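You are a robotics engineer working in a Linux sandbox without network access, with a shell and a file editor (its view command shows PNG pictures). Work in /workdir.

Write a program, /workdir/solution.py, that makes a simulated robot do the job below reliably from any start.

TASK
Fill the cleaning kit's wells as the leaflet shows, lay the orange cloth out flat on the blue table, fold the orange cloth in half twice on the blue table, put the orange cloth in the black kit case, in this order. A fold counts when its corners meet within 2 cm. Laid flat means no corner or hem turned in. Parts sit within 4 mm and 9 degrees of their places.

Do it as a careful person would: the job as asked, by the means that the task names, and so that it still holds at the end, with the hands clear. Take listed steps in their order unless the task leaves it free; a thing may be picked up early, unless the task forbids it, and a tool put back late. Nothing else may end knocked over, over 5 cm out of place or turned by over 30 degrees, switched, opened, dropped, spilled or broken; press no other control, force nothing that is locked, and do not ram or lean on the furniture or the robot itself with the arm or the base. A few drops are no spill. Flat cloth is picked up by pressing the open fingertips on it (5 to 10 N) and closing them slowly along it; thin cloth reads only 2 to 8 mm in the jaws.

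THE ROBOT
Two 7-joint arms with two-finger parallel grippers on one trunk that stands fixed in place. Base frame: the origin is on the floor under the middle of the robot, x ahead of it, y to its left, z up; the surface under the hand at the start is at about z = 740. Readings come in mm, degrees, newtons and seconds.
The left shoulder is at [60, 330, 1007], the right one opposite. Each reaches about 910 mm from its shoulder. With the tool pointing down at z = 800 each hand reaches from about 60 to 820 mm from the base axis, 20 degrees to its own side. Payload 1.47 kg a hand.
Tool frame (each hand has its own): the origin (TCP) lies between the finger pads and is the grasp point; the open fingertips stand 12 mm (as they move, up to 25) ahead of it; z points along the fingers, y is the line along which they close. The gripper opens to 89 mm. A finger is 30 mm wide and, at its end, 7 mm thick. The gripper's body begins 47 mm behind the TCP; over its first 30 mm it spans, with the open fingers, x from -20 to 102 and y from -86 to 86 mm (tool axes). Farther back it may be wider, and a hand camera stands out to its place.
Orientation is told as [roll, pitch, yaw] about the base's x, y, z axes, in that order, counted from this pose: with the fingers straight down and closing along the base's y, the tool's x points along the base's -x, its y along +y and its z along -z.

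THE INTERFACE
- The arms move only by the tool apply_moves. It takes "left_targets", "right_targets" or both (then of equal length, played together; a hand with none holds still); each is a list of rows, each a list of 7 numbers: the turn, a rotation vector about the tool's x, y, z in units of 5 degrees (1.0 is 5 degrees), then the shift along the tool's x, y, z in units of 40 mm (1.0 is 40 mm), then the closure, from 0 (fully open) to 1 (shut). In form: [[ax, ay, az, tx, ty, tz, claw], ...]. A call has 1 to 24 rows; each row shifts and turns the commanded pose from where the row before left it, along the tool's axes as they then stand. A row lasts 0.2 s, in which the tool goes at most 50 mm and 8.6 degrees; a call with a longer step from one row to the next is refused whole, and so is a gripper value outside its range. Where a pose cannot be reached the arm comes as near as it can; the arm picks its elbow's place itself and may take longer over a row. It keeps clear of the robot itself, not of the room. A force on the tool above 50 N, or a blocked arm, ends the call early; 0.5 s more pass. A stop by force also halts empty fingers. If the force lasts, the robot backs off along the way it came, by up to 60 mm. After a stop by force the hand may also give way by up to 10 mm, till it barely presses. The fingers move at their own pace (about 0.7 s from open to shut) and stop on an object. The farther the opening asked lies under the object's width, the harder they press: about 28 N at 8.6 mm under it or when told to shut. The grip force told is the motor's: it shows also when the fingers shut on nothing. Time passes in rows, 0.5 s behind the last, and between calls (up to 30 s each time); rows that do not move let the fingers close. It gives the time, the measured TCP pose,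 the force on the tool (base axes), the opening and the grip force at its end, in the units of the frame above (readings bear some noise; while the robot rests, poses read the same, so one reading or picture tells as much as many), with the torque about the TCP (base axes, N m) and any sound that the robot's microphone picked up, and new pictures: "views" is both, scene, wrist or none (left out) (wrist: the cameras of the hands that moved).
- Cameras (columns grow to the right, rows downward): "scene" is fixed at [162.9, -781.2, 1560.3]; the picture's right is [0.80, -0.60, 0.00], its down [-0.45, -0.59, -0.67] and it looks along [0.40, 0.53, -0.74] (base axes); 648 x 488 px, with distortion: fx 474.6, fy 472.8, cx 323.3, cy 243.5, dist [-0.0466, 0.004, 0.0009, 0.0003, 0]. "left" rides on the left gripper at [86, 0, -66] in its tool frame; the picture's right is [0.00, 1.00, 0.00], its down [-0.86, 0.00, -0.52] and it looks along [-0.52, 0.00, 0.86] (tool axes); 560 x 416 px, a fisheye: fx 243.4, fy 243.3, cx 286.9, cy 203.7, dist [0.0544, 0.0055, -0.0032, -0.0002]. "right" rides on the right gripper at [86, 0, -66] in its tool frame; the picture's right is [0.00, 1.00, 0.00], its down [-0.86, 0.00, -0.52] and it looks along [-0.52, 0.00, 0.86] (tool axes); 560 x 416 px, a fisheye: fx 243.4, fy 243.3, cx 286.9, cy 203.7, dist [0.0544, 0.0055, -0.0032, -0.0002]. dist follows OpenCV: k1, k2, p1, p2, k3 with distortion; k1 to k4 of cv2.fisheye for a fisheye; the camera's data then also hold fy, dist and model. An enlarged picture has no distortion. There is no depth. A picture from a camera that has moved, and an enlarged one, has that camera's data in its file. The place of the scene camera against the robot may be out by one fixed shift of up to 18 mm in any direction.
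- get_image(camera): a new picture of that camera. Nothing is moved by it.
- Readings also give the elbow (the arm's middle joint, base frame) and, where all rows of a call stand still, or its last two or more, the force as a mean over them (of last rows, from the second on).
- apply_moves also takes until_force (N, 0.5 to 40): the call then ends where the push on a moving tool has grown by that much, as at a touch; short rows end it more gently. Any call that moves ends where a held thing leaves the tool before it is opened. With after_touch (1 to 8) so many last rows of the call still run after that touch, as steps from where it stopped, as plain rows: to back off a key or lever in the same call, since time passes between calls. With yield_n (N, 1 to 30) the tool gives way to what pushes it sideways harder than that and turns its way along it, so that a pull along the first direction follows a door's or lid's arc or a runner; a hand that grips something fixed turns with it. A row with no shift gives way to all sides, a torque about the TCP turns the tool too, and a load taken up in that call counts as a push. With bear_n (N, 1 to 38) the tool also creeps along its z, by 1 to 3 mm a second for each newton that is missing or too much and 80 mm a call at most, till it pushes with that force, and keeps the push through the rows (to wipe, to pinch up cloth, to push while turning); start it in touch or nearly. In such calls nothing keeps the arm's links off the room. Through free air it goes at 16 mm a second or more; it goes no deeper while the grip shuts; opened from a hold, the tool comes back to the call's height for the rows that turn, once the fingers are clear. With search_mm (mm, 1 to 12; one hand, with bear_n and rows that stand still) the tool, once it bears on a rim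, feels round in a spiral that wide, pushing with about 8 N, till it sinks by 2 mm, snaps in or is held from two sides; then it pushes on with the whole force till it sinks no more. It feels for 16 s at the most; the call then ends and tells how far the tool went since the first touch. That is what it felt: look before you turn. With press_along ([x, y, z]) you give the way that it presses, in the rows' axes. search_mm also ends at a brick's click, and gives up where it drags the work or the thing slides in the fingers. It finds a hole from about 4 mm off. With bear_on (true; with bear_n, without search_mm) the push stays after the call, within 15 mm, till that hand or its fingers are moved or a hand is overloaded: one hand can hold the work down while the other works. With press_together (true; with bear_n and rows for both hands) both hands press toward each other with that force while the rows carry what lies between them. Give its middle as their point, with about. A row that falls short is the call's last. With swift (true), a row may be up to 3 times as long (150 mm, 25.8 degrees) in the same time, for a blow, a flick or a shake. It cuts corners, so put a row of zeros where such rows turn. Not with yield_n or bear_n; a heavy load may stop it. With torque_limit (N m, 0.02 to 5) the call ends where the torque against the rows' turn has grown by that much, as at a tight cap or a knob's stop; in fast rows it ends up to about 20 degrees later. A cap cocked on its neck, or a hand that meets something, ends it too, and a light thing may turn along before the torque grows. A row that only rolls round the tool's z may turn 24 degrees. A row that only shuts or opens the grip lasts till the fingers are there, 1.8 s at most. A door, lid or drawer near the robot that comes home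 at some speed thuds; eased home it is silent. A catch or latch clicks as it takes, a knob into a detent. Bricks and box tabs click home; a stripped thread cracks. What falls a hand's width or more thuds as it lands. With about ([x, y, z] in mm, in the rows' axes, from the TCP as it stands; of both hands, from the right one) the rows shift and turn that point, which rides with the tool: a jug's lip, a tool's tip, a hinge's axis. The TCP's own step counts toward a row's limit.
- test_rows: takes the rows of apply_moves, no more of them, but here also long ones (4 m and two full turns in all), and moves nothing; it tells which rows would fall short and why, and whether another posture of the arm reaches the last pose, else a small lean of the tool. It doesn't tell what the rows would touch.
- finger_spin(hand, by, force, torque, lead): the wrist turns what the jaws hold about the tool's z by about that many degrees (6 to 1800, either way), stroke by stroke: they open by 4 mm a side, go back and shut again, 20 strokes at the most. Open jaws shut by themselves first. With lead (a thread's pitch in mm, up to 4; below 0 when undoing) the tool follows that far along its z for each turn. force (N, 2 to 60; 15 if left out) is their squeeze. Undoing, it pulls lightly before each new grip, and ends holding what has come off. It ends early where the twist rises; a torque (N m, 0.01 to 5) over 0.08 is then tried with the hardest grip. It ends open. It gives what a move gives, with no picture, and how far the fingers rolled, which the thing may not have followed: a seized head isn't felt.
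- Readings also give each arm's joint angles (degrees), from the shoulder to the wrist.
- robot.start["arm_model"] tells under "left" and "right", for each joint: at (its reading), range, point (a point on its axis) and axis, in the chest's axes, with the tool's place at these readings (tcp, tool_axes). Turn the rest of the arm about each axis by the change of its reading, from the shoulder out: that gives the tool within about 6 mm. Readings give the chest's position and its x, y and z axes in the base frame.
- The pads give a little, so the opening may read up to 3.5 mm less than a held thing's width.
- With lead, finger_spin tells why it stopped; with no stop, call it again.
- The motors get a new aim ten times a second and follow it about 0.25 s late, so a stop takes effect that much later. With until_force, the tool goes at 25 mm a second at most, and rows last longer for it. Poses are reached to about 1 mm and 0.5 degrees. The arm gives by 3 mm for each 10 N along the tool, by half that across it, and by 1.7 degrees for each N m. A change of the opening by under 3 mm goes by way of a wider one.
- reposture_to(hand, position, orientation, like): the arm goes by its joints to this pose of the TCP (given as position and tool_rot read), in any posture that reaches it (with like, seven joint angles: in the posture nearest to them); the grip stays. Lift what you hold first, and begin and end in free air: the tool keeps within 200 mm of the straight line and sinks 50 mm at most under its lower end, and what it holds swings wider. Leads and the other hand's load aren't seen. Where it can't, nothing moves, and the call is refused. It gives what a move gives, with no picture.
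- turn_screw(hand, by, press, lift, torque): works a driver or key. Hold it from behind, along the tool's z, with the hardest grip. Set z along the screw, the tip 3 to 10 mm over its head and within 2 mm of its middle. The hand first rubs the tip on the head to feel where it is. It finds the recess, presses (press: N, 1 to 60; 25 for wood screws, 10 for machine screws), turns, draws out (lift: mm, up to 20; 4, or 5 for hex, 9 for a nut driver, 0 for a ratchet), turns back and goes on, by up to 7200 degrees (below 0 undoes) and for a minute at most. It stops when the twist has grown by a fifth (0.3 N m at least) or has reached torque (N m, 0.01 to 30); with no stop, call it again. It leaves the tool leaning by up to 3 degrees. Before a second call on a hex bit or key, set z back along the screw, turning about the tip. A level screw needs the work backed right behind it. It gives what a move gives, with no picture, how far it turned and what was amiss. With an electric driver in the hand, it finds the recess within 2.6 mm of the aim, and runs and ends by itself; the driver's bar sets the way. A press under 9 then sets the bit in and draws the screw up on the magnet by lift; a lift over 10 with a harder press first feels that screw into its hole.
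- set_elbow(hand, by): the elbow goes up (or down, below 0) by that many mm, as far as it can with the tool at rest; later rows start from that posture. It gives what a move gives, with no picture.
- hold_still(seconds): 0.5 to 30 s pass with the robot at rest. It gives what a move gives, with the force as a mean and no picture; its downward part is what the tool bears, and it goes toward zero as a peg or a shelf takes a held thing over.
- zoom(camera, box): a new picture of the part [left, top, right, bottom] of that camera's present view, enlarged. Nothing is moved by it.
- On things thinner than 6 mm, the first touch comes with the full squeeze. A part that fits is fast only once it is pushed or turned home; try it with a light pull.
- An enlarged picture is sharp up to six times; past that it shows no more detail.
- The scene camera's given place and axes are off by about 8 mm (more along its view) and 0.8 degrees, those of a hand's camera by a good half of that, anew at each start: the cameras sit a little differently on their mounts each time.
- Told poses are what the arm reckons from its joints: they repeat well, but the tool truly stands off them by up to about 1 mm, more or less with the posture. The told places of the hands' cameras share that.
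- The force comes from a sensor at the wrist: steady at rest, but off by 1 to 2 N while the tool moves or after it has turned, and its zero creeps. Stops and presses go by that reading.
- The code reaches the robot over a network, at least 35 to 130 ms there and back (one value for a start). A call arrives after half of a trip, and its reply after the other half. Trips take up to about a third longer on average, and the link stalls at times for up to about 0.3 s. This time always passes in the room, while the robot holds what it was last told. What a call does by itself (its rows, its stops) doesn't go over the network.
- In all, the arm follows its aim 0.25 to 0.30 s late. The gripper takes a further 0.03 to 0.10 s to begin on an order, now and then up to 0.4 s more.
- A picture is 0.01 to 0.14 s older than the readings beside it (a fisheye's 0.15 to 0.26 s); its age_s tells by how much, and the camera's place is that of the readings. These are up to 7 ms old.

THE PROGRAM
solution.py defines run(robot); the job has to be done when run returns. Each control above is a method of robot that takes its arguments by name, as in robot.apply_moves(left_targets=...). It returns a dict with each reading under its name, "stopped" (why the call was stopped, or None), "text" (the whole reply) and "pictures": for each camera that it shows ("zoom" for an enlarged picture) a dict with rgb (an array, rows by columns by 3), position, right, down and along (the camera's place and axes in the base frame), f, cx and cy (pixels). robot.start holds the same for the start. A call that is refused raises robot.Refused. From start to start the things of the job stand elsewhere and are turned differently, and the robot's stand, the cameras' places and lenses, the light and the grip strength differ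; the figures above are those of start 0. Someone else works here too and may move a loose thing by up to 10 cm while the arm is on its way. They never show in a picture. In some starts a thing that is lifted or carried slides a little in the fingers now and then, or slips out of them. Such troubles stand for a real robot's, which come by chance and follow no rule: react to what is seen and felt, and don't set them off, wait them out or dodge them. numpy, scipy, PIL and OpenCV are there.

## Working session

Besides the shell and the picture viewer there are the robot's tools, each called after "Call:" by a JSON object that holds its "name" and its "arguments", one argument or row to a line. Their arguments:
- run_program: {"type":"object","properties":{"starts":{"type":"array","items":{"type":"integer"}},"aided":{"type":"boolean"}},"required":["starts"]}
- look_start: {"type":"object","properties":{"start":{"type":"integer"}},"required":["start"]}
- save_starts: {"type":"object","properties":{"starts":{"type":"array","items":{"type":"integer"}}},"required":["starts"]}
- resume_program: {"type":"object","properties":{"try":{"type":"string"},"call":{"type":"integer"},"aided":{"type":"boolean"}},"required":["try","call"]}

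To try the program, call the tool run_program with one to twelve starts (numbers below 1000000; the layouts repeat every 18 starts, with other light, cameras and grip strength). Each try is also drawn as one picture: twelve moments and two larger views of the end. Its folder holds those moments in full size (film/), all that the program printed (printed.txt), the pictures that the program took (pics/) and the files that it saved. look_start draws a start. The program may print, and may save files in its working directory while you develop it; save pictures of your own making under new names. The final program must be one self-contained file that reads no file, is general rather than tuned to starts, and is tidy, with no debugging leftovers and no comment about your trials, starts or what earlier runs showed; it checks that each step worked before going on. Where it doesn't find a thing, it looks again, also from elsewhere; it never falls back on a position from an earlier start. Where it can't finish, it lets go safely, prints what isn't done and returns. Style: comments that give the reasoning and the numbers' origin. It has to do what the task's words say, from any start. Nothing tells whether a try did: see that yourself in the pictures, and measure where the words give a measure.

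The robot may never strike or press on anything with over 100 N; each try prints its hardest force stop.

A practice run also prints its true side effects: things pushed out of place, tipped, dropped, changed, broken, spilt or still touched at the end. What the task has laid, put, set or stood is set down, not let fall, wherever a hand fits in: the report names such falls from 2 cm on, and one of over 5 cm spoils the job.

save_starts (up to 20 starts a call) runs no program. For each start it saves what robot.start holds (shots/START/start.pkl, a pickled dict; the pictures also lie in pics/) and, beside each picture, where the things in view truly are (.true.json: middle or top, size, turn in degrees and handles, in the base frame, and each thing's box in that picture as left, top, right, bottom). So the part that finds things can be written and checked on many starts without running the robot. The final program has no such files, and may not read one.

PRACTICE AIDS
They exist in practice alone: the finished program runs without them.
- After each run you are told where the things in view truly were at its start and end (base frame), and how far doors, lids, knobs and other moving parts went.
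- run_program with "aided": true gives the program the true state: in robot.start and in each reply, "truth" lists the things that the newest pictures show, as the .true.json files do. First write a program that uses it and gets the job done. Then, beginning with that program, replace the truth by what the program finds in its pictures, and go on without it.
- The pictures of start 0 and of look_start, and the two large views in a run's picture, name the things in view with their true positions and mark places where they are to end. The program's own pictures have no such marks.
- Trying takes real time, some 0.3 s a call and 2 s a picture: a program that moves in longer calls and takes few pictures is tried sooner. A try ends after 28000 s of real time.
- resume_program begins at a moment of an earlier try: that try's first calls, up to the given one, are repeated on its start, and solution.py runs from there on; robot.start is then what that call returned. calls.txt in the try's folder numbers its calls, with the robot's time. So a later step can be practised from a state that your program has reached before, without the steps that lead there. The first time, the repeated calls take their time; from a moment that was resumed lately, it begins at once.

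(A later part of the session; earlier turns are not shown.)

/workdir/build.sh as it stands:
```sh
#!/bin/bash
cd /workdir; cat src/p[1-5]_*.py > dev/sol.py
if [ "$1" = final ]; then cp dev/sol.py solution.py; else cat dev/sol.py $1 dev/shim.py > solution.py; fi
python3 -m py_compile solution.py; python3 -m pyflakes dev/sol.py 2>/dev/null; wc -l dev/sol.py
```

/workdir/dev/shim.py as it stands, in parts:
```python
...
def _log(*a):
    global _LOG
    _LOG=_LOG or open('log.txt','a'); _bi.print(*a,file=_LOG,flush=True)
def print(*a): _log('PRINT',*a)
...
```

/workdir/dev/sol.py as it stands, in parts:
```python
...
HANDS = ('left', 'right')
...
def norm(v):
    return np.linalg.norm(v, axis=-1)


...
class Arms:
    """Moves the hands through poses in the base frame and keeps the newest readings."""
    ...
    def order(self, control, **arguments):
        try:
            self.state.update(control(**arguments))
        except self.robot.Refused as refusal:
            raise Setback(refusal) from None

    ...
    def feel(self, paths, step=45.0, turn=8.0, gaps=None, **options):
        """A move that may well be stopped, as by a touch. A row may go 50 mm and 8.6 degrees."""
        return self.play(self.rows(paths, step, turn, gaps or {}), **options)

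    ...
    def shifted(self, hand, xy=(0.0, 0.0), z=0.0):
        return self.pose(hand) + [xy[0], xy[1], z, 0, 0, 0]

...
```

Call:
{"name": "run_program", "arguments": {
  "starts": [264,265,266,267,268,269,270,271,272,273,274,275]
}}

```text
start 264: the program ran to its end; ended at 820 s after 360 calls; force stops 0; side effects: none; picture: runs/067_start264/film.png
truly, at the start (base frame, mm): solvent bottle middle [794.0, -396.0, 784.0], turned -179.0 degrees; swab tube middle [676.0, -80.0, 781.0], turned 154.0 degrees; reel cleaner middle [739.0, -269.0, 776.0], turned -77.0 degrees; orange cloth middle [608.0, 244.0, 763.0], its own corners [[561.0, 323.0, 760.0], [554.0, 251.0, 743.0], [529.0, 212.0, 741.0], [677.0, 309.0, 741.0]], 21% lying open; blue table top [730.0, 50.0, 740.0], turned -90.0 degrees; black kit case top [540.0, -204.0, 744.0], turned -90.0 degrees
truly, at the end (base frame, mm): solvent bottle middle [602.0, -343.0, 787.0], turned -89.0 degrees; swab tube middle [543.0, -343.0, 785.0], turned -90.0 degrees; reel cleaner middle [480.0, -342.0, 780.0], turned -89.0 degrees; orange cloth middle [536.0, -195.0, 751.0], its own corners [[463.0, -137.0, 750.0], [461.0, -131.0, 745.0], [460.0, -131.0, 747.0], [463.0, -132.0, 748.0]], 25% lying open; blue table top [730.0, 50.0, 740.0], turned -90.0 degrees; black kit case top [540.0, -204.0, 744.0], turned -90.0 degrees; black kit case middle [540.0, -240.0, 755.0], turned -90.0 degrees
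all done

start 265: the program ran to its end; ended at 1475 s after 647 calls; force stops 0; side effects: none; picture: runs/067_start265/film.png
truly, at the start (base frame, mm): solvent bottle middle [734.0, -360.0, 784.0], turned -19.0 degrees; swab tube middle [709.0, -275.0, 781.0], turned -146.0 degrees; reel cleaner middle [648.0, -148.0, 776.0], turned -14.0 degrees; orange cloth middle [532.0, 209.0, 759.0], its own corners [[461.0, 274.0, 749.0], [522.0, 207.0, 743.0], [490.0, 161.0, 756.0], [592.0, 310.0, 741.0]], 27% lying open; blue table top [680.0, 0.0, 740.0], turned -90.0 degrees; black kit case top [490.0, -254.0, 744.0], turned -90.0 degrees
truly, at the end (base frame, mm): solvent bottle middle [551.0, -393.0, 787.0], turned -89.0 degrees; swab tube middle [492.0, -393.0, 785.0], turned -92.0 degrees; reel cleaner middle [430.0, -393.0, 780.0], turned -90.0 degrees; orange cloth middle [478.0, -250.0, 750.0], its own corners [[407.0, -180.0, 747.0], [408.0, -181.0, 745.0], [409.0, -184.0, 754.0], [417.0, -176.0, 748.0]], 25% lying open; blue table top [680.0, 0.0, 740.0], turned -90.0 degrees; black kit case top [490.0, -254.0, 744.0], turned -90.0 degrees; black kit case middle [490.0, -290.0, 755.0], turned -90.0 degrees
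folding the cloth: the corners do not meet
all done

start 266: the program ran to its end; ended at 4417 s after 2050 calls; force stops 0; side effects: none; picture: runs/067_start266/film.png
truly, at the start (base frame, mm): solvent bottle middle [670.0, -225.0, 784.0], turned 81.0 degrees; swab tube middle [745.0, -282.0, 781.0], turned 89.0 degrees; reel cleaner middle [709.0, -60.0, 776.0], turned 85.0 degrees; orange cloth middle [613.0, 298.0, 757.0], its own corners [[538.0, 363.0, 743.0], [600.0, 293.0, 741.0], [645.0, 152.0, 741.0], [683.0, 409.0, 741.0]], 36% lying open; blue table top [680.0, 50.0, 740.0], turned -90.0 degrees; black kit case top [490.0, -204.0, 744.0], turned -90.0 degrees; black kit case middle [490.0, -240.0, 755.0], turned -90.0 degrees
truly, at the end (base frame, mm): solvent bottle middle [551.0, -341.0, 787.0], turned -90.0 degrees; swab tube middle [492.0, -341.0, 785.0], turned -90.0 degrees; reel cleaner middle [430.0, -341.0, 780.0], turned -90.0 degrees; orange cloth middle [450.0, 214.0, 743.0], its own corners [[316.0, 358.0, 742.0], [317.0, 85.0, 747.0], [513.0, 66.0, 743.0], [521.0, 358.0, 752.0]], 82% lying open; blue table top [680.0, 50.0, 740.0], turned -90.0 degrees; black kit case top [490.0, -204.0, 744.0], turned -90.0 degrees; black kit case middle [490.0, -240.0, 755.0], turned -90.0 degrees
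laying the cloth flat: the right hand fell short of its goal
laying the cloth flat: the right hand fell short of its goal
laying the cloth flat: the right hand fell short of its goal
laying the cloth flat: the right hand fell short of its goal
laying the cloth flat: the right hand fell short of its goal
laying the cloth flat: the right hand fell short of its goal
folding the cloth: the right hand fell short of its goal
laying the cloth flat: the right hand fell short of its goal
laying the cloth flat: the right hand fell short of its goal
laying the cloth flat: the right hand fell short of its goal
folding the cloth: the right hand fell short of its goal
folding the cloth: the right hand fell short of its goal
laying the cloth flat: the right hand fell short of its goal
laying the cloth flat: the right hand fell short of its goal
laying the cloth flat: the right hand fell short of its goal
laying the cloth flat: the right hand fell short of its goal
laying the cloth flat: the right hand fell short of its goal
laying the cloth flat: the right hand fell short of its goal
laying the cloth flat: the right hand fell short of its goal
laying the cloth flat: the right hand fell short of its goal
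laying the cloth flat: the right hand fell short of its goal
laying the cloth flat: the right hand fell short of its goal
laying the cloth flat: the right hand fell short of its goal
laying the cloth flat: the right hand fell short of its goal
laying the cloth flat: the right hand fell short of its goal
laying the cloth flat: the right hand fell short of its goal
laying the cloth flat: the right hand fell short of its goal
giving up: the cloth does not lie flat
not done: laying the cloth flat; folding the cloth; putting the cloth in the case

start 267: the program ran to its end; ended at 753 s after 345 calls; force stops 0; side effects: none; picture: runs/067_start267/film.png
truly, at the start (base frame, mm): solvent bottle middle [651.0, -373.0, 784.0], turned -66.0 degrees; swab tube middle [660.0, -215.0, 781.0], turned 159.0 degrees; reel cleaner middle [512.0, -27.0, 776.0], turned 172.0 degrees; orange cloth middle [497.0, 243.0, 765.0], its own corners [[446.0, 314.0, 750.0], [461.0, 257.0, 741.0], [423.0, 211.0, 742.0], [597.0, 302.0, 741.0]], 22% lying open; blue table top [630.0, 50.0, 740.0], turned -90.0 degrees; black kit case top [440.0, -204.0, 744.0], turned -90.0 degrees; black kit case middle [440.0, -240.0, 755.0], turned -90.0 degrees
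truly, at the end (base frame, mm): solvent bottle middle [502.0, -343.0, 787.0], turned -90.0 degrees; swab tube middle [443.0, -342.0, 785.0], turned -90.0 degrees; reel cleaner middle [381.0, -343.0, 780.0], turned -90.0 degrees; orange cloth middle [427.0, -206.0, 753.0], its own corners [[371.0, -133.0, 748.0], [368.0, -136.0, 751.0], [364.0, -131.0, 745.0], [372.0, -128.0, 746.0]], 24% lying open; blue table top [630.0, 50.0, 740.0], turned -90.0 degrees; black kit case top [440.0, -204.0, 744.0], turned -90.0 degrees; black kit case middle [440.0, -240.0, 755.0], turned -90.0 degrees
all done

start 268: the program ran to its end; ended at 739 s after 336 calls; force stops 0; side effects: none; picture: runs/067_start268/film.png
truly, at the start (base frame, mm): solvent bottle middle [683.0, -159.0, 784.0], turned 16.0 degrees; swab tube middle [627.0, -227.0, 781.0], turned 78.0 degrees; reel cleaner middle [620.0, -50.0, 776.0], turned 174.0 degrees; orange cloth middle [487.0, 211.0, 762.0], its own corners [[408.0, 274.0, 751.0], [480.0, 207.0, 741.0], [445.0, 175.0, 771.0], [528.0, 314.0, 741.0]], 27% lying open; blue table top [630.0, 0.0, 740.0], turned -90.0 degrees; black kit case top [440.0, -254.0, 744.0], turned -90.0 degrees; black kit case middle [440.0, -290.0, 755.0], turned -90.0 degrees
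truly, at the end (base frame, mm): solvent bottle middle [503.0, -393.0, 787.0], turned -89.0 degrees; swab tube middle [443.0, -393.0, 785.0], turned -88.0 degrees; reel cleaner middle [381.0, -393.0, 780.0], turned -90.0 degrees; orange cloth middle [433.0, -250.0, 754.0], its own corners [[364.0, -185.0, 750.0], [366.0, -175.0, 745.0], [369.0, -175.0, 747.0], [367.0, -180.0, 749.0]], 23% lying open; blue table top [630.0, 0.0, 740.0], turned -90.0 degrees; black kit case top [440.0, -254.0, 744.0], turned -90.0 degrees; black kit case middle [440.0, -290.0, 755.0], turned -90.0 degrees
all done

start 269: the program ran to its end; ended at 1184 s after 539 calls; force stops 0; side effects: none; picture: runs/067_start269/film.png
truly, at the start (base frame, mm): solvent bottle middle [636.0, -43.0, 784.0], turned 52.0 degrees; swab tube middle [583.0, -204.0, 781.0], turned 61.0 degrees; reel cleaner middle [641.0, -145.0, 776.0], turned -114.0 degrees; orange cloth middle [522.0, 184.0, 758.0], its own corners [[458.0, 257.0, 741.0], [483.0, 198.0, 741.0], [522.0, 52.0, 741.0], [607.0, 278.0, 741.0]], 34% lying open; blue table top [630.0, 0.0, 740.0], turned -90.0 degrees; black kit case top [440.0, -254.0, 744.0], turned -90.0 degrees; black kit case middle [440.0, -290.0, 755.0], turned -90.0 degrees; leaflet middle [791.0, -152.0, 873.0], turned -94.0 degrees
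truly, at the end (base frame, mm): solvent bottle middle [503.0, -393.0, 787.0], turned -92.0 degrees; swab tube middle [441.0, -391.0, 785.0], turned -83.0 degrees; reel cleaner middle [381.0, -393.0, 780.0], turned -90.0 degrees; orange cloth middle [431.0, -253.0, 750.0], its own corners [[363.0, -181.0, 745.0], [366.0, -177.0, 747.0], [369.0, -180.0, 748.0], [365.0, -186.0, 751.0]], 25% lying open; blue table top [630.0, 0.0, 740.0], turned -90.0 degrees; black kit case top [440.0, -254.0, 744.0], turned -90.0 degrees; black kit case middle [440.0, -290.0, 755.0], turned -90.0 degrees
solvent bottle: stopped in row 18 (right hand): the held thing left the tool; the commanded pose is now the measured one
swab tube: stopped in row 11 (right hand): the held thing left the tool; the commanded pose is now the measured one
swab tube: it has fallen over
laying the cloth flat: the hem is not in the fingers
all done

start 270: the program ran to its end; ended at 1042 s after 493 calls; force stops 0; side effects: none; picture: runs/067_start270/film.png
truly, at the start (base frame, mm): solvent bottle middle [653.0, -310.0, 784.0], turned 165.0 degrees; swab tube middle [674.0, -152.0, 781.0], turned 86.0 degrees; reel cleaner middle [671.0, -207.0, 776.0], turned -148.0 degrees; orange cloth middle [622.0, 219.0, 757.0], its own corners [[572.0, 295.0, 746.0], [615.0, 216.0, 741.0], [558.0, 186.0, 757.0], [682.0, 321.0, 741.0]], 26% lying open; blue table top [680.0, 50.0, 740.0], turned -90.0 degrees; black kit case top [490.0, -204.0, 744.0], turned -90.0 degrees; black kit case middle [490.0, -240.0, 755.0], turned -90.0 degrees
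truly, at the end (base frame, mm): solvent bottle middle [553.0, -342.0, 787.0], turned -91.0 degrees; swab tube middle [491.0, -343.0, 785.0], turned -87.0 degrees; reel cleaner middle [430.0, -342.0, 780.0], turned -89.0 degrees; orange cloth middle [484.0, -203.0, 755.0], its own corners [[410.0, -137.0, 752.0], [415.0, -136.0, 752.0], [423.0, -129.0, 750.0], [419.0, -137.0, 750.0]], 23% lying open; blue table top [680.0, 50.0, 740.0], turned -90.0 degrees; black kit case top [490.0, -204.0, 744.0], turned -90.0 degrees; black kit case middle [490.0, -240.0, 755.0], turned -90.0 degrees
solvent bottle: stopped in row 9 (right hand): the held thing left the tool; the commanded pose is now the measured one
solvent bottle: stopped in row 5 (right hand): the held thing left the tool; the commanded pose is now the measured one
laying the cloth flat: the hem is not in the fingers
laying the cloth flat: the hem is not in the fingers
all done

start 271: the program ran to its end; ended at 861 s after 398 calls; force stops 0; side effects: none; picture: runs/067_start271/film.png
truly, at the start (base frame, mm): solvent bottle middle [537.0, -41.0, 784.0], turned 46.0 degrees; swab tube middle [670.0, -228.0, 781.0], turned -96.0 degrees; reel cleaner middle [629.0, -166.0, 776.0], turned -54.0 degrees; orange cloth middle [458.0, 291.0, 760.0], its own corners [[374.0, 351.0, 745.0], [448.0, 292.0, 741.0], [411.0, 231.0, 757.0], [523.0, 401.0, 741.0]], 26% lying open; blue table top [630.0, 50.0, 740.0], turned -90.0 degrees; black kit case top [440.0, -204.0, 744.0], turned -90.0 degrees
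truly, at the end (base frame, mm): solvent bottle middle [501.0, -343.0, 787.0], turned -89.0 degrees; swab tube middle [441.0, -343.0, 785.0], turned -91.0 degrees; reel cleaner middle [380.0, -341.0, 780.0], turned -91.0 degrees; orange cloth middle [429.0, -199.0, 753.0], its own corners [[361.0, -133.0, 753.0], [360.0, -131.0, 751.0], [366.0, -123.0, 749.0], [359.0, -128.0, 745.0]], 24% lying open; blue table top [630.0, 50.0, 740.0], turned -90.0 degrees; black kit case top [440.0, -204.0, 744.0], turned -90.0 degrees; black kit case middle [440.0, -240.0, 755.0], turned -90.0 degrees
laying the cloth flat: the cloth is not in the fingers
all done

start 272: the program ran to its end; ended at 806 s after 359 calls; force stops 0; side effects: none; picture: runs/067_start272/film.png
truly, at the start (base frame, mm): solvent bottle middle [680.0, -24.0, 784.0], turned 11.0 degrees; swab tube middle [710.0, -333.0, 781.0], turned -45.0 degrees; reel cleaner middle [627.0, -67.0, 776.0], turned 90.0 degrees; orange cloth middle [570.0, 230.0, 762.0], its own corners [[528.0, 309.0, 748.0], [550.0, 232.0, 742.0], [522.0, 230.0, 758.0], [668.0, 296.0, 741.0]], 24% lying open; blue table top [680.0, 100.0, 740.0], turned -90.0 degrees; black kit case top [490.0, -154.0, 744.0], turned -90.0 degrees
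truly, at the end (base frame, mm): solvent bottle middle [553.0, -293.0, 787.0], turned -88.0 degrees; swab tube middle [493.0, -291.0, 785.0], turned -89.0 degrees; reel cleaner middle [430.0, -293.0, 780.0], turned -89.0 degrees; orange cloth middle [483.0, -150.0, 752.0], its own corners [[419.0, -84.0, 748.0], [415.0, -81.0, 746.0], [418.0, -77.0, 745.0], [418.0, -90.0, 751.0]], 23% lying open; blue table top [680.0, 100.0, 740.0], turned -90.0 degrees; black kit case top [490.0, -154.0, 744.0], turned -90.0 degrees; black kit case middle [490.0, -190.0, 755.0], turned -90.0 degrees
all done

start 273: the program ran to its end; ended at 777 s after 364 calls; force stops 0; side effects: none; picture: runs/067_start273/film.png
truly, at the start (base frame, mm): solvent bottle middle [631.0, -355.0, 784.0], turned 75.0 degrees; swab tube middle [706.0, -317.0, 781.0], turned -6.0 degrees; reel cleaner middle [725.0, -165.0, 776.0], turned 62.0 degrees; orange cloth middle [508.0, 220.0, 761.0], its own corners [[413.0, 243.0, 752.0], [482.0, 205.0, 743.0], [539.0, 124.0, 784.0], [545.0, 347.0, 741.0]], 28% lying open; blue table top [680.0, 0.0, 740.0], turned -90.0 degrees; black kit case top [490.0, -254.0, 744.0], turned -90.0 degrees; black kit case middle [490.0, -290.0, 755.0], turned -90.0 degrees
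truly, at the end (base frame, mm): solvent bottle middle [553.0, -393.0, 787.0], turned -84.0 degrees; swab tube middle [492.0, -392.0, 785.0], turned -88.0 degrees; reel cleaner middle [431.0, -392.0, 780.0], turned -90.0 degrees; orange cloth middle [490.0, -258.0, 752.0], its own corners [[425.0, -183.0, 745.0], [430.0, -187.0, 749.0], [435.0, -181.0, 748.0], [428.0, -183.0, 748.0]], 25% lying open; blue table top [680.0, 0.0, 740.0], turned -90.0 degrees; black kit case top [490.0, -254.0, 744.0], turned -90.0 degrees; black kit case middle [490.0, -291.0, 755.0], turned -90.0 degrees
solvent bottle: stopped in row 5 (right hand): the held thing left the tool; the commanded pose is now the measured one
reel cleaner: stopped in row 11 (right hand): the held thing left the tool; the commanded pose is now the measured one
all done

start 274: the program ran to its end; ended at 745 s after 332 calls; force stops 0; side effects: none; picture: runs/067_start274/film.png
truly, at the start (base frame, mm): solvent bottle middle [627.0, 14.0, 784.0], turned 64.0 degrees; swab tube middle [694.0, -134.0, 781.0], turned -88.0 degrees; reel cleaner middle [501.0, -49.0, 776.0], turned -50.0 degrees; orange cloth middle [490.0, 271.0, 760.0], its own corners [[418.0, 324.0, 754.0], [483.0, 266.0, 741.0], [466.0, 242.0, 796.0], [532.0, 374.0, 741.0]], 28% lying open; blue table top [630.0, 50.0, 740.0], turned -90.0 degrees; black kit case top [440.0, -204.0, 744.0], turned -90.0 degrees
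truly, at the end (base frame, mm): solvent bottle middle [502.0, -342.0, 787.0], turned -90.0 degrees; swab tube middle [443.0, -342.0, 785.0], turned -89.0 degrees; reel cleaner middle [380.0, -343.0, 780.0], turned -90.0 degrees; orange cloth middle [432.0, -200.0, 751.0], its own corners [[362.0, -135.0, 754.0], [363.0, -130.0, 745.0], [369.0, -127.0, 747.0], [363.0, -131.0, 752.0]], 25% lying open; blue table top [630.0, 50.0, 740.0], turned -90.0 degrees; black kit case top [440.0, -204.0, 744.0], turned -90.0 degrees; black kit case middle [440.0, -240.0, 755.0], turned -90.0 degrees
all done

start 275: the program ran to its end; ended at 3570 s after 1533 calls; force stops 0; side effects: none; picture: runs/067_start275/film.png
truly, at the start (base frame, mm): solvent bottle middle [693.0, -269.0, 784.0], turned -67.0 degrees; swab tube middle [524.0, -36.0, 781.0], turned 71.0 degrees; reel cleaner middle [626.0, -447.0, 776.0], turned 17.0 degrees; orange cloth middle [603.0, 328.0, 761.0], its own corners [[553.0, 406.0, 751.0], [573.0, 321.0, 742.0], [526.0, 288.0, 741.0], [687.0, 381.0, 741.0]], 22% lying open; blue table top [680.0, 50.0, 740.0], turned -90.0 degrees; black kit case top [490.0, -204.0, 744.0], turned -90.0 degrees; black kit case middle [490.0, -240.0, 755.0], turned -90.0 degrees; leaflet middle [896.0, -161.0, 873.0], turned -94.0 degrees
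truly, at the end (base frame, mm): solvent bottle middle [551.0, -341.0, 787.0], turned -90.0 degrees; swab tube middle [491.0, -341.0, 785.0], turned -91.0 degrees; reel cleaner middle [430.0, -342.0, 780.0], turned -90.0 degrees; orange cloth middle [482.0, -200.0, 752.0], its own corners [[413.0, -129.0, 750.0], [417.0, -131.0, 746.0], [415.0, -128.0, 745.0], [415.0, -135.0, 753.0]], 24% lying open; blue table top [680.0, 50.0, 740.0], turned -90.0 degrees; black kit case top [490.0, -204.0, 744.0], turned -90.0 degrees; black kit case middle [490.0, -240.0, 755.0], turned -90.0 degrees
folding the cloth: the corners do not meet
folding the cloth: the corners do not meet
all done
```

```bash
cd /workdir; ls runs/067_start266; head -c 1500 runs/067_start266/calls.txt; echo; wc runs/067_start266/calls.txt; grep -n "reposture" runs/067_start266/calls.txt | head -30 | cut -c1-250
```

```text
calls.txt
film
film.png
pics
printed.txt
solution.py
1 1.1 s hold_still
2 1.1 s get_image
3 1.2 s get_image
4 1.2 s get_image
5 3.2 s reposture_to
6 8.3 s reposture_to
7 9.1 s apply_moves
8 9.2 s zoom
9 9.2 s zoom
10 12.7 s apply_moves
11 12.7 s zoom
12 12.8 s zoom
13 14.6 s apply_moves
14 14.6 s zoom
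15 14.7 s zoom
16 18.3 s apply_moves
17 18.3 s zoom
18 18.4 s zoom
19 24.4 s apply_moves
20 28.2 s apply_moves
21 30.2 s reposture_to
22 30.2 s zoom
23 32.2 s apply_moves
24 32.3 s zoom
25 34.3 s apply_moves
26 34.4 s zoom
27 40.5 s apply_moves
28 40.6 s zoom
29 44.2 s apply_moves
30 44.3 s zoom
31 47.7 s apply_moves
32 47.8 s zoom
33 51.4 s apply_moves
34 51.4 s zoom
35 60.3 s apply_moves
36 62.4 s apply_moves
37 62.5 s zoom
38 65.7 s apply_moves
39 66.9 s apply_moves
40 68.7 s apply_moves
41 73.7 s apply_moves
42 73.7 s zoom
43 75.8 s apply_moves
44 80.7 s apply_moves
45 83.7 s apply_moves
46 85.2 s apply_moves
47 86.5 s apply_moves
48 90.2 s apply_moves
49 92.3 s reposture_to
50 92.4 s zoom
51 94.4 s apply_moves
52 94.4 s zoom
53 96.5 s apply_moves
54 96.5 s zoom
55 102.7 s apply_moves
56 102.7 s zoom
57 106.1 s apply_moves
58 106.2 s zoom
59 109.6 s apply_moves
60 109.7 s zoom
61 113.1 s apply_moves
62 113.2 s zoom
63 121.7 s apply_moves
64 124.9 s apply_moves
65 124.9 s zoom
66 128.8 s apply_moves
67 128.8 s zoom
68 132.2 s apply_moves
69 132.3 s zoom
70 136.1 s apply_moves
71 136.2 s zoom
72 144.7 s apply_moves
73 148.3 s apply_moves
74 148.3 s zoom
75 151.2 s apply_moves
76 152.2 s apply_moves
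77 153.8 s apply_moves
78 159.
 2050  8200 48805 runs/067_start266/calls.txt
5:5 3.2 s reposture_to
6:6 8.3 s reposture_to
21:21 30.2 s reposture_to
49:49 92.3 s reposture_to
135:135 279.9 s reposture_to
154:154 329.2 s reposture_to
186:186 392.8 s reposture_to
231:231 474.9 s reposture_to
248:248 506.2 s reposture_to
341:341 698.9 s reposture_to
377:377 763.9 s reposture_to
402:402 833.6 s reposture_to
414:414 857.6 s reposture_to
500:500 1040.8 s reposture_to
550:550 1166.1 s reposture_to
583:583 1249.7 s reposture_to
611:611 1313.3 s reposture_to
622:622 1335.9 s reposture_to
659:659 1432.2 s reposture_to
694:694 1517.7 s reposture_to
709:709 1546.3 s reposture_to
738:738 1601.5 s reposture_to
788:788 1729.7 s reposture_to
847:847 1868.1 s reposture_to
858:858 1891.8 s reposture_to
912:912 2018.3 s reposture_to
989:989 2172.8 s reposture_to
1001:1001 2198.1 s reposture_to
1027:1027 2266.0 s reposture_to
1117:1117 2467.7 s reposture_to
```

View /workdir/runs/067_start266/film.png

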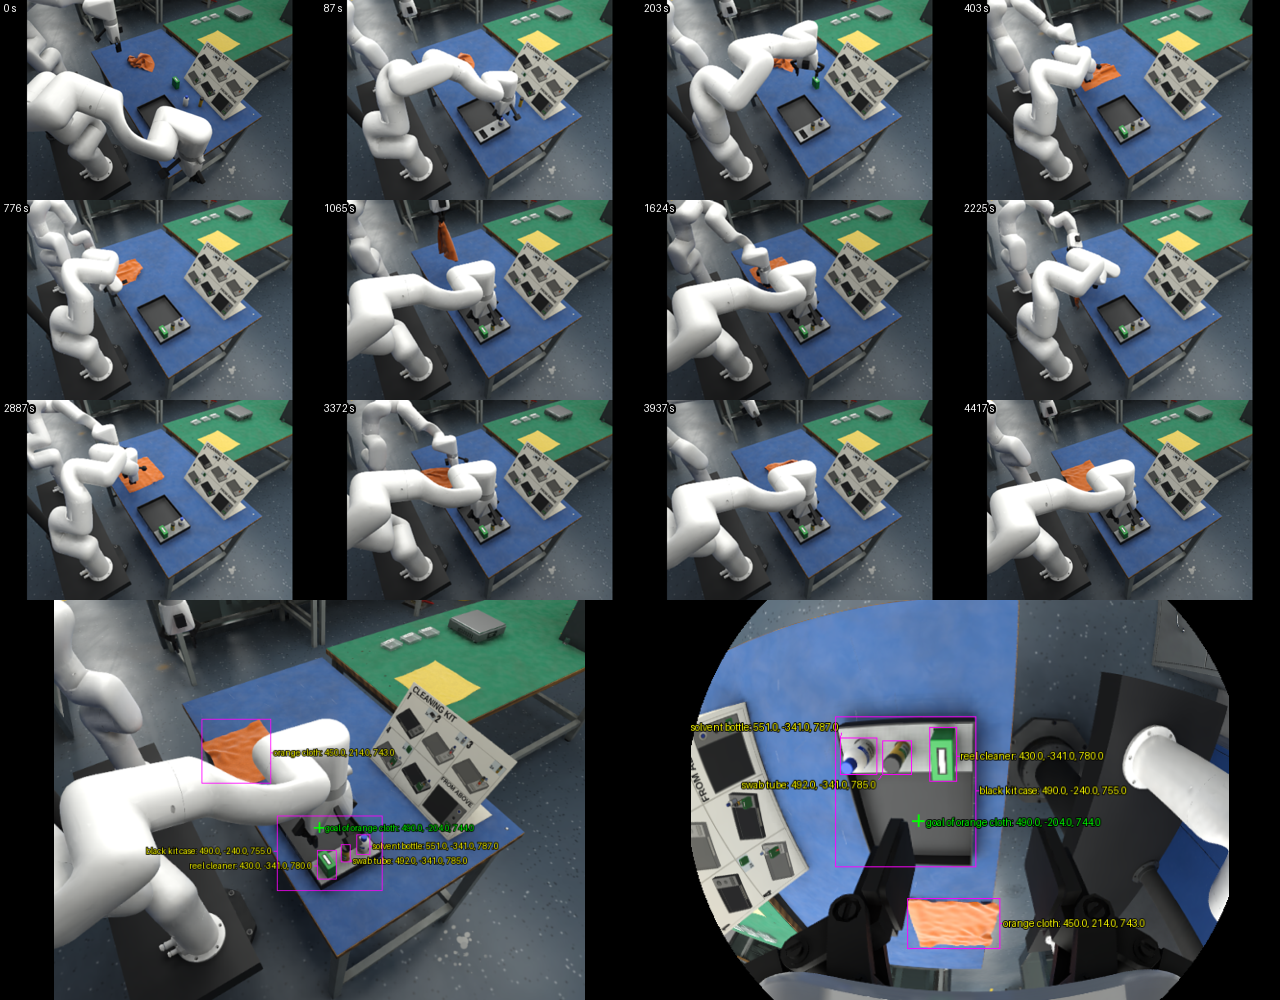

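```bash
cd /workdir && python3 - <<'EOF'
import re
for st in (266,264):
    L=[l.split() for l in open(f'runs/067_start{st}/calls.txt')]
    out=[];p=0
    for l in L[140:420]:
        t=float(l[1]); n=l[3]
        out.append(('z' if n=='zoom' else f"\n{l[0]}:R{t-p:.1f}" if n.startswith('rep') else f"{t-p:.1f}")); p=t
    print(st,' '.join(out))
EOF
ls dev; cat dev/shim.py; cat dev/limit
```

```text
266 298.0 z 2.1 z 2.0 z 6.1 2.1 2.2 5.3 4.5 1.2 3.8 
154:R1.8 z 2.1 z 2.2 z 7.5 1.2 2.8 0.9 2.2 5.0 1.2 1.2 1.6 3.6 1.2 1.6 3.6 3.6 z 2.0 z 2.2 z 4.4 1.2 2.2 2.2 2.0 1.2 2.6 
186:R1.7 z 2.0 z 2.0 z 5.6 1.2 2.2 2.2 2.4 1.2 1.2 1.6 3.6 1.2 1.7 3.6 3.6 z 2.1 z 2.0 z 4.0 1.2 2.2 2.2 2.0 1.4 2.6 z 2.1 z 2.0 z 5.5 1.2 2.2 2.2 2.4 1.2 1.2 1.6 3.6 
231:R1.5 1.2 1.6 3.6 3.6 z 2.0 z 2.0 z 4.0 1.2 2.2 2.2 2.0 1.4 2.6 
248:R1.5 z 2.2 z 2.0 z 5.5 1.2 2.2 2.2 2.4 1.2 1.2 1.6 3.6 1.2 1.6 3.6 3.6 z 2.0 z 2.1 z 4.1 1.3 2.2 2.2 2.0 1.2 2.6 z 2.2 z 2.1 z 4.0 1.2 2.2 3.4 0.8 5.0 5.5 2.5 1.8 1.4 3.6 z 2.0 z 2.1 z 3.6 1.2 2.2 8.0 0.8 4.4 5.6 2.7 1.8 1.4 3.6 z 2.0 z 2.0 z 4.6 1.2 2.2 2.2 5.4 1.0 1.2 2.6 z 2.1 z 2.0 z 5.5 1.2 2.2 4.8 1.3 1.2 1.6 3.6 1.2 1.6 3.6 3.8 
341:R1.6 z 2.1 z 2.0 z 3.8 1.2 2.2 2.2 2.2 1.2 2.6 z 2.2 z 2.0 z 3.6 1.2 2.2 2.2 5.5 0.7 1.2 3.3 z 2.1 z 2.0 z 6.4 1.2 2.2 3.6 1.4 
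377:R2.2 2.4 4.1 5.4 0.8 5.5 5.4 3.3 2.0 3.0 4.4 6.0 1.8 z 2.0 z 2.1 z 4.6 1.2 2.2 2.2 5.0 1.2 3.0 
402:R2.0 z 2.2 z 2.2 z 6.6 1.2 2.2 2.2 4.2 1.2 
414:R1.9 2.4 4.1 5.4 0.9 5.5 5.4
264 299.6 z 2.1 z 6.1 1.3 2.3 3.7 0.9 5.5 1.5 5.7 3.0 1.9 1.5 3.5 z 2.2 z 2.3 z 4.7 1.4 2.2 8.9 0.9 4.9 5.7 2.8 2.7 1.5 3.5 
173:R1.7 z 2.1 z 2.3 z 4.2 1.3 2.3 3.7 0.8 3.6 5.5 2.6 2.0 1.4 3.5 z 2.2 z 2.2 z 6.2 2.1 2.3 4.9 1.3 
200:R2.3 2.5 4.2 5.5 1.4 0.9 5.6 5.4 3.4 2.1 3.1 4.6 6.0 1.9 z 2.1 z 2.1 z 5.8 1.3 2.3 1.9 1.3 
224:R1.9 2.5 4.2 6.0 1.5 0.9 5.6 5.5 3.4 2.1 3.1 4.5 5.5 1.9 z 2.1 z 2.2 z 6.1 1.4 2.3 1.9 1.3 4.0 2.3 z 1.9 z 1.9 z 1.6 
256:R1.6 z 2.3 z 2.1 z 
262:R4.3 2.7 z 4.1 6.1 1.4 0.9 0.9 0.9 z 5.7 3.1 2.1 3.1 4.5 5.5 1.9 
279:R3.3 z 1.9 z 2.1 z 3.9 1.3 2.2 5.3 1.3 3.3 z 1.9 z 2.0 z 
296:R3.9 3.0 z 4.2 3.5 0.9 0.9 z 5.6 3.2 2.1 3.1 4.5 6.1 1.9 
311:R1.9 z 1.9 z 1.9 z 4.7 3.7 
319:R1.7 z 2.1 z 2.3 z 5.2 3.2 1.3 2.3 5.4 1.3 3.0 
332:R2.0 z 2.0 z 1.9 z 5.0 
339:R2.8 2.1 z 4.1 6.0 1.5 0.9 z 5.0 5.5 1.0 5.5 2.3 2.1 2.9 2.7 z 1.9 z 1.9 z 4.2
B
C
F
F2
F3
G
K
K2
L
O
O2
Q
S
S2
T
V
W
W2
W3
__pycache__
_e.py
base.py
calib.py
cam.py
counter
dbg.py
draw.py
e1.py
e10.py
e11.py
e12.py
e2.py
e3.py
e4.py
e5.py
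e6.py
e7.py
e8.py
e9.py
ed.py
exp.py
fit.py
folds.pkl
ik.py
limit
mont.py
mounts022.pkl
o1
o2
queue
shim.py
sol.py
t1.py
t10.py
t11.py
t12.py
t13.py
t14.py
t15.py
t16.py
t17.py
t18.py
t19.py
t2.py
t20.py
t21.py
t22.py
t23.py
t24.py
t3.py
t4.py
t5.py
t6.py
t7.py
t8.py
t9.py
tip.py
watch.py
x.py


# ---- development shim (not part of the final file)
import os as _os, pickle as _pickle, sys as _sys, time as _time, traceback as _tb, builtins as _bi
_LOG=None; _N=[0]; _TRUTH={}; _CALL=[0]
def _log(*a):
    global _LOG
    _LOG=_LOG or open('log.txt','a'); _bi.print(*a,file=_LOG,flush=True)
def print(*a): _log('PRINT',*a)
def _f(v,n=0): return np.round(np.asarray(v,float),n).tolist() if n else [int(round(x)) for x in np.ravel(v)]
def _keep(name,obj):
    _os.makedirs('my',exist_ok=True); _pickle.dump(obj,open(f'my/{_CALL[0]:03d}_{name}.pkl','wb'))
def _snap(name,rgb):
    _os.makedirs('my',exist_ok=True); cv2.imwrite(f'my/{_CALL[0]:03d}_{name}.jpg',np.ascontiguousarray(rgb[...,::-1]))
class _Spy:
    def __init__(s,r): s._r=r; s.start=r.start; s.Refused=r.Refused
    def __getattr__(s,name):
        fn=getattr(s._r,name)
        def call(**k):
            who='>'.join([f.name for f in _tb.extract_stack()[:-1] if f.filename.endswith('solution.py') and f.name not in('run','play','feel','move','call','wrapped','<module>','<lambda>','go','<listcomp>')][-3:])
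            if _CALL[0]>int(open('/workdir/dev/limit').read()): raise RuntimeError('LIMIT')
            try: r=fn(**k)
            except Exception as e: _log('REFUSED',who,name,e); raise
            _CALL[0]+=1
            t=''
            for x in r.get('truth',[]):
                if 'centre' not in x: continue
                v=(_f(x['own_corners']),x.get('lies_open')) if 'own_corners' in x else (_f(x['centre']),x.get('yaw'),x.get('tilt'))
                old=_TRUTH.get(x['name']); _TRUTH[x['name']]=dict(x,v=v,call=_CALL[0])
                if old and old['v']!=v: t+=f" |{x['name'][:6]} {v}"
            if 'left_position' in r:
                hs=[h for h in HANDS if h+'_targets' in k or k.get('hand')==h]
                o={a:b for a,b in k.items() if a in('until_force','bear_n','search_mm')}
                ex=[l.replace('the force on the tool changed by as much as was asked','touch').split('; the comm')[0][:260] for l in r['text'].split('\n') if l and not l.startswith(('left_','right_','left joints','right joints','chest','clock','truth'))]
                _log(_CALL[0],r['clock'],who,o or '',*[f"{h[0]}{_f(r[h+'_position'])}{_f(r[h+'_tool_rot'])} g{r[h+'_finger_gap']} F{_f(r[h+'_ft_force'])}"+(str(r[h+'_torque']) if 'insert' in who else '')+f" J{_f(r[h+'_joint angles']+[r[h+'_elbow'][2]])}" for h in hs],ex or '',t)
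            elif t: _log(_CALL[0],who,t)
            return r
        return call
def _watch(owner,name,after):
    fn=owner[name] if isinstance(owner,dict) else getattr(owner,name)
    def wrapped(*a,**k):
        r=fn(*a,**k)
        try: after(r,*a,**k)
        except Exception: _log('WATCH',_tb.format_exc())
        return r
    if isinstance(owner,dict): owner[name]=wrapped
    else: setattr(owner,name,wrapped)
_run=run
def run(robot):
    exec(open('/workdir/dev/watch.py').read(),globals())
    try: _run(_Spy(robot))
    except Exception: _log("CRASH",_tb.format_exc()[-700:].replace("\n"," ¦ "))
    _log('END')
900
```

```bash
cd /workdir && sed -n '188,204p' runs/067_start266/calls.txt; cat > dev/e13.py <<'EOF'


def run(robot):
    _log('START', robot.start['text'])
    arms = Arms(robot)
    _log('HOLD', arms.state['text'])
    arms.opening = dict.fromkeys(HANDS, 6)
    goal = {hand: arms.shifted(hand, z=60) for hand in HANDS}
    arms.feel(goal, step=20)
    _log('GOAL', goal, arms.state['text'])
    arms.order(robot.hold_still, seconds=1)
    _log('HOLD', arms.state['text'])
EOF
./build.sh dev/e13.py
```

```text
188 394.8 s apply_moves
189 394.9 s zoom
190 396.9 s apply_moves
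191 397.0 s zoom
192 402.6 s apply_moves
193 403.8 s apply_moves
194 406.0 s apply_moves
195 408.2 s apply_moves
196 410.6 s apply_moves
197 411.8 s apply_moves
198 413.0 s apply_moves
199 414.6 s apply_moves
200 418.2 s apply_moves
201 419.4 s apply_moves
202 421.1 s apply_moves
203 424.7 s apply_moves
204 428.3 s apply_moves
1719 dev/sol.py
```

Call:
{"name": "resume_program", "arguments": {
  "try": "067_start266",
  "call": 196,
  "aided": true
}}

```text
start 266: the program ran to its end; ended at 414 s after 3 calls; force stops 0; side effects: none; picture: runs/068_start266/film.png
truly, at the start (base frame, mm): solvent bottle middle [670.0, -225.0, 784.0], turned 81.0 degrees; swab tube middle [745.0, -282.0, 781.0], turned 89.0 degrees; reel cleaner middle [709.0, -60.0, 776.0], turned 85.0 degrees; orange cloth middle [613.0, 298.0, 757.0], its own corners [[538.0, 363.0, 743.0], [600.0, 293.0, 741.0], [645.0, 152.0, 741.0], [683.0, 409.0, 741.0]], 36% lying open; blue table top [680.0, 50.0, 740.0], turned -90.0 degrees; black kit case top [490.0, -204.0, 744.0], turned -90.0 degrees; black kit case middle [490.0, -240.0, 755.0], turned -90.0 degrees
truly, at the end (base frame, mm): solvent bottle middle [551.0, -341.0, 787.0], turned -90.0 degrees; swab tube middle [492.0, -341.0, 785.0], turned -90.0 degrees; reel cleaner middle [430.0, -341.0, 780.0], turned -90.0 degrees; orange cloth middle [457.0, 215.0, 743.0], its own corners [[607.0, 75.0, 741.0], [532.0, 239.0, 741.0], [317.0, 365.0, 738.0], [313.0, 81.0, 737.0]], 84% lying open; blue table top [680.0, 50.0, 740.0], turned -90.0 degrees; black kit case top [490.0, -204.0, 744.0], turned -90.0 degrees; black kit case middle [490.0, -240.0, 755.0], turned -90.0 degrees
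```

```bash
cd /workdir && cp final_067.py solution.py; grep -v "^truth\|chest" runs/068_start266/log.txt | cut -c1-330
```

```text
START clock: 410.6
left_position: [356.1, 317.4, 766.9]
left_tool_rot: [12.1, 0.4, 179.9]
left_ft_force: [4.1, 5.7, 13.3]
left_torque: [-0.55, 0.39, -0.15]
left_finger_gap: 5.6
left_grip_force: 0.1
left_joint angles: [-4.5, -5.0, 3.6, 162.8, 30.4, 25.2, -29.0]
left_elbow: [87.1, 328.9, 1303.0]
right_position: [362.3, 120.6, 764.7]
right_tool_rot: [-13.1, 0.6, 179.9]
right_ft_force: [4.1, 0.1, 14.9]
right_torque: [0.26, 0.13, 0.0]
right_finger_gap: 5.9
right_grip_force: 0.0
right_joint angles: [37.8, 27.8, 16.8, 122.4, -0.6, 20.1, 52.5]
right_elbow: [194.0, -207.0, 1243.0]
left joints allow a turn about the tool's z of: [150.0, -200.0]
right joints allow a turn about the tool's z of: [160.0, -270.0]
1 411.7 __init__   
HOLD clock: 411.7
left_position: [356.0, 317.4, 766.9]
left_tool_rot: [12.1, 0.3, 179.9]
left_ft_force: [4.2, 5.6, 13.1]
left_mean force: [4.27, 5.67, 13.13]
left_torque: [-0.54, 0.42, -0.16]
left_finger_gap: 5.6
left_grip_force: 0.0
left_joint angles: [-4.5, -5.0, 3.6, 162.8, 30.4, 25.2, -29.0]
left_elbow: [87.1, 328.9, 1303.0]
right_position: [361.8, 120.5, 764.7]
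right_tool_rot: [-13.1, 0.6, 179.9]
right_ft_force: [3.9, 0.3, 15.1]
right_mean force: [3.96, 0.22, 15.32]
right_torque: [0.2, 0.1, -0.01]
right_finger_gap: 6.3
right_grip_force: 0.1
right_joint angles: [37.7, 27.7, 16.8, 122.5, -0.6, 20.1, 52.5]
right_elbow: [194.0, -207.0, 1243.0]
2 412.9 order  l[354, 317, 825][12, 0, 180] g5.6 F[3, 6, 8] J[-7, -18, 4, 162, 22, 39, -21, 1301] r[356, 117, 812][-12, 0, -180] g5.6 F[0, -1, 0] J[36, 21, 19, 122, 1, 28, 52, 1263]   |orange ([607, 75, 741, 532, 239, 741, 317, 365, 738, 313, 81, 737], 0.84)
GOAL {'left': array([ 3.56000000e+02,  3.17400000e+02,  8.26900000e+02,  1.79868204e+02,
        2.74407744e-01, -1.21005520e+01]), 'right': array([3.61800000e+02, 1.20500000e+02, 8.24700000e+02, 1.79968892e+02,
       6.12371467e-01, 1.30991872e+01])} clock: 412.9
left_position: [354.0, 317.4, 824.9]
left_tool_rot: [12.1, 0.2, 179.9]
left_ft_force: [2.8, 5.7, 8.5]
left_torque: [-0.57, 0.4, -0.14]
left_finger_gap: 5.6
left_grip_force: 0.0
left_joint angles: [-7.4, -18.5, 3.9, 162.1, 21.6, 39.0, -20.9]
left_elbow: [17.0, 321.1, 1301.0]
right_position: [355.6, 117.3, 812.4]
right_tool_rot: [-12.0, 0.0, -179.7]
right_ft_force: [-0.4, -0.6, -0.1]
right_torque: [0.13, -0.01, 0.02]
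right_finger_gap: 5.6
right_grip_force: 0.0
right_joint angles: [36.5, 20.7, 18.7, 122.5, 1.4, 28.1, 52.0]
right_elbow: [170.9, -227.0, 1262.8]
left joints allow a turn about the tool's z of: [210.0, -230.0]
right joints allow a turn about the tool's z of: [160.0, -270.0]
3 414.4 order   
HOLD clock: 414.4
left_position: [354.0, 317.4, 824.9]
left_tool_rot: [12.2, 0.1, 179.9]
left_ft_force: [2.7, 5.6, 8.6]
left_mean force: [2.76, 5.57, 8.46]
left_torque: [-0.56, 0.4, -0.14]
left_finger_gap: 5.6
left_grip_force: 0.1
left_joint angles: [-7.4, -18.4, 3.9, 162.0, 21.6, 39.1, -21.0]
left_elbow: [17.9, 320.9, 1302.2]
right_position: [355.7, 117.5, 812.3]
right_tool_rot: [-12.0, -0.1, -179.7]
right_ft_force: [-0.4, -0.6, -0.1]
right_mean force: [-0.23, -0.34, -0.06]
right_torque: [0.13, -0.02, 0.02]
right_finger_gap: 5.6
right_grip_force: 0.0
right_joint angles: [36.5, 20.8, 18.7, 122.4, 1.4, 28.1, 52.0]
right_elbow: [170.9, -227.0, 1262.8]
END
```

```bash
cd /workdir && cat > dev/t25.py <<'EOF'
import re,glob,numpy as np
res=[]
for f in sorted(glob.glob('/workdir/runs/*/log.txt')):
    m={'l':[], 'r':[]}
    for l in open(f,errors='ignore'):
        if 'views' in l and l[0].isdigit():
            t=float(l.split()[1]) if re.match(r'[\d.]+$',l.split()[1]) else 0
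            for h,F in re.findall(r' ([lr])\[[-\d, ]+\]\[[-\d, ]+\] g[-\d.]+ F(\[[-\d, ]+\])',l):
                m[h].append([t]+eval(F))
    for h in m:
        if len(m[h])>3:
            a=np.array(m[h]); res.append((np.percentile(np.linalg.norm(a[:,1:],axis=1),90),f.split('/')[-2],h,a[0].tolist(),a[len(a)//2].tolist(),a[-1].tolist()))
res.sort(reverse=True)
print(len(res),np.percentile([r[0] for r in res],[50,75,90,95,99]))
for r in res[:16]: print(round(r[0],1),*r[1:])
EOF
python3 dev/t25.py
```

```text
404 [1.41421356 3.         5.37062206 6.63324958 7.86010859]
9.9 061_start26 r [26.9, -7.0, 6.0, -5.0] [146.3, -2.0, 1.0, -2.0] [243.9, -2.0, 1.0, -2.0]
7.9 045_start14 r [28.6, -6.0, -5.0, -1.0] [142.6, -2.0, -2.0, -1.0] [1072.3, 0.0, 0.0, -1.0]
7.9 039_start14 r [27.7, -7.0, -5.0, 0.0] [138.4, -2.0, -2.0, 0.0] [538.2, -1.0, -2.0, -1.0]
7.9 063_start14 r [31.2, -6.0, -5.0, 0.0] [134.5, -5.0, -4.0, 0.0] [194.3, -2.0, -1.0, 0.0]
7.9 036_start14 r [28.4, -6.0, -5.0, 0.0] [68.0, 0.0, 0.0, 0.0] [147.7, -2.0, -2.0, 0.0]
7.8 046_start14 r [28.5, -6.0, -5.0, 0.0] [105.0, 0.0, 0.0, 0.0] [622.9, 0.0, 1.0, -2.0]
7.7 060_start17 r [27.1, -6.0, -1.0, 3.0] [56.3, -7.0, -2.0, 3.0] [84.9, -7.0, -1.0, 3.0]
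7.7 045_start17 r [29.1, -7.0, -1.0, 3.0] [144.2, -2.0, 0.0, 1.0] [825.2, 0.0, 1.0, -2.0]
7.7 042_start17 r [27.8, -7.0, -1.0, 3.0] [140.2, -2.0, -1.0, 1.0] [621.0, -2.0, -1.0, 0.0]
7.6 034_start17 r [26.2, -7.0, -1.0, 3.0] [94.2, 0.0, 0.0, 0.0] [135.4, -2.0, -1.0, 1.0]
7.4 035_start17 r [29.3, -7.0, -1.0, 3.0] [99.2, 0.0, -1.0, 0.0] [902.7, -2.0, -1.0, 0.0]
7.3 054_start200 l [184.1, -6.0, 2.0, -2.0] [409.8, -6.0, 2.0, -1.0] [580.6, -6.0, 2.0, -1.0]
7.3 030_start17 r [26.4, -7.0, -1.0, 3.0] [96.7, 0.0, -1.0, 0.0] [345.3, -2.0, -1.0, 0.0]
7.2 048_start187 l [173.9, -6.0, 1.0, -3.0] [938.9, -6.0, 0.0, -4.0] [1688.0, -6.0, 0.0, -4.0]
7.2 045_start14 l [169.5, -5.0, -3.0, 0.0] [660.9, -5.0, -4.0, -1.0] [1063.9, -6.0, -3.0, 0.0]
7.2 060_start12 r [30.3, 2.0, -6.0, -2.0] [61.1, 2.0, -6.0, -3.0] [89.5, 2.0, -6.0, -2.0]
```

Call:
{"name": "save_starts", "arguments": {
  "starts": [266]
}}

```text
shots/266: start.pkl, pics/000_scene.true.json, pics/000_right.true.json, pics/000_left.true.json
```

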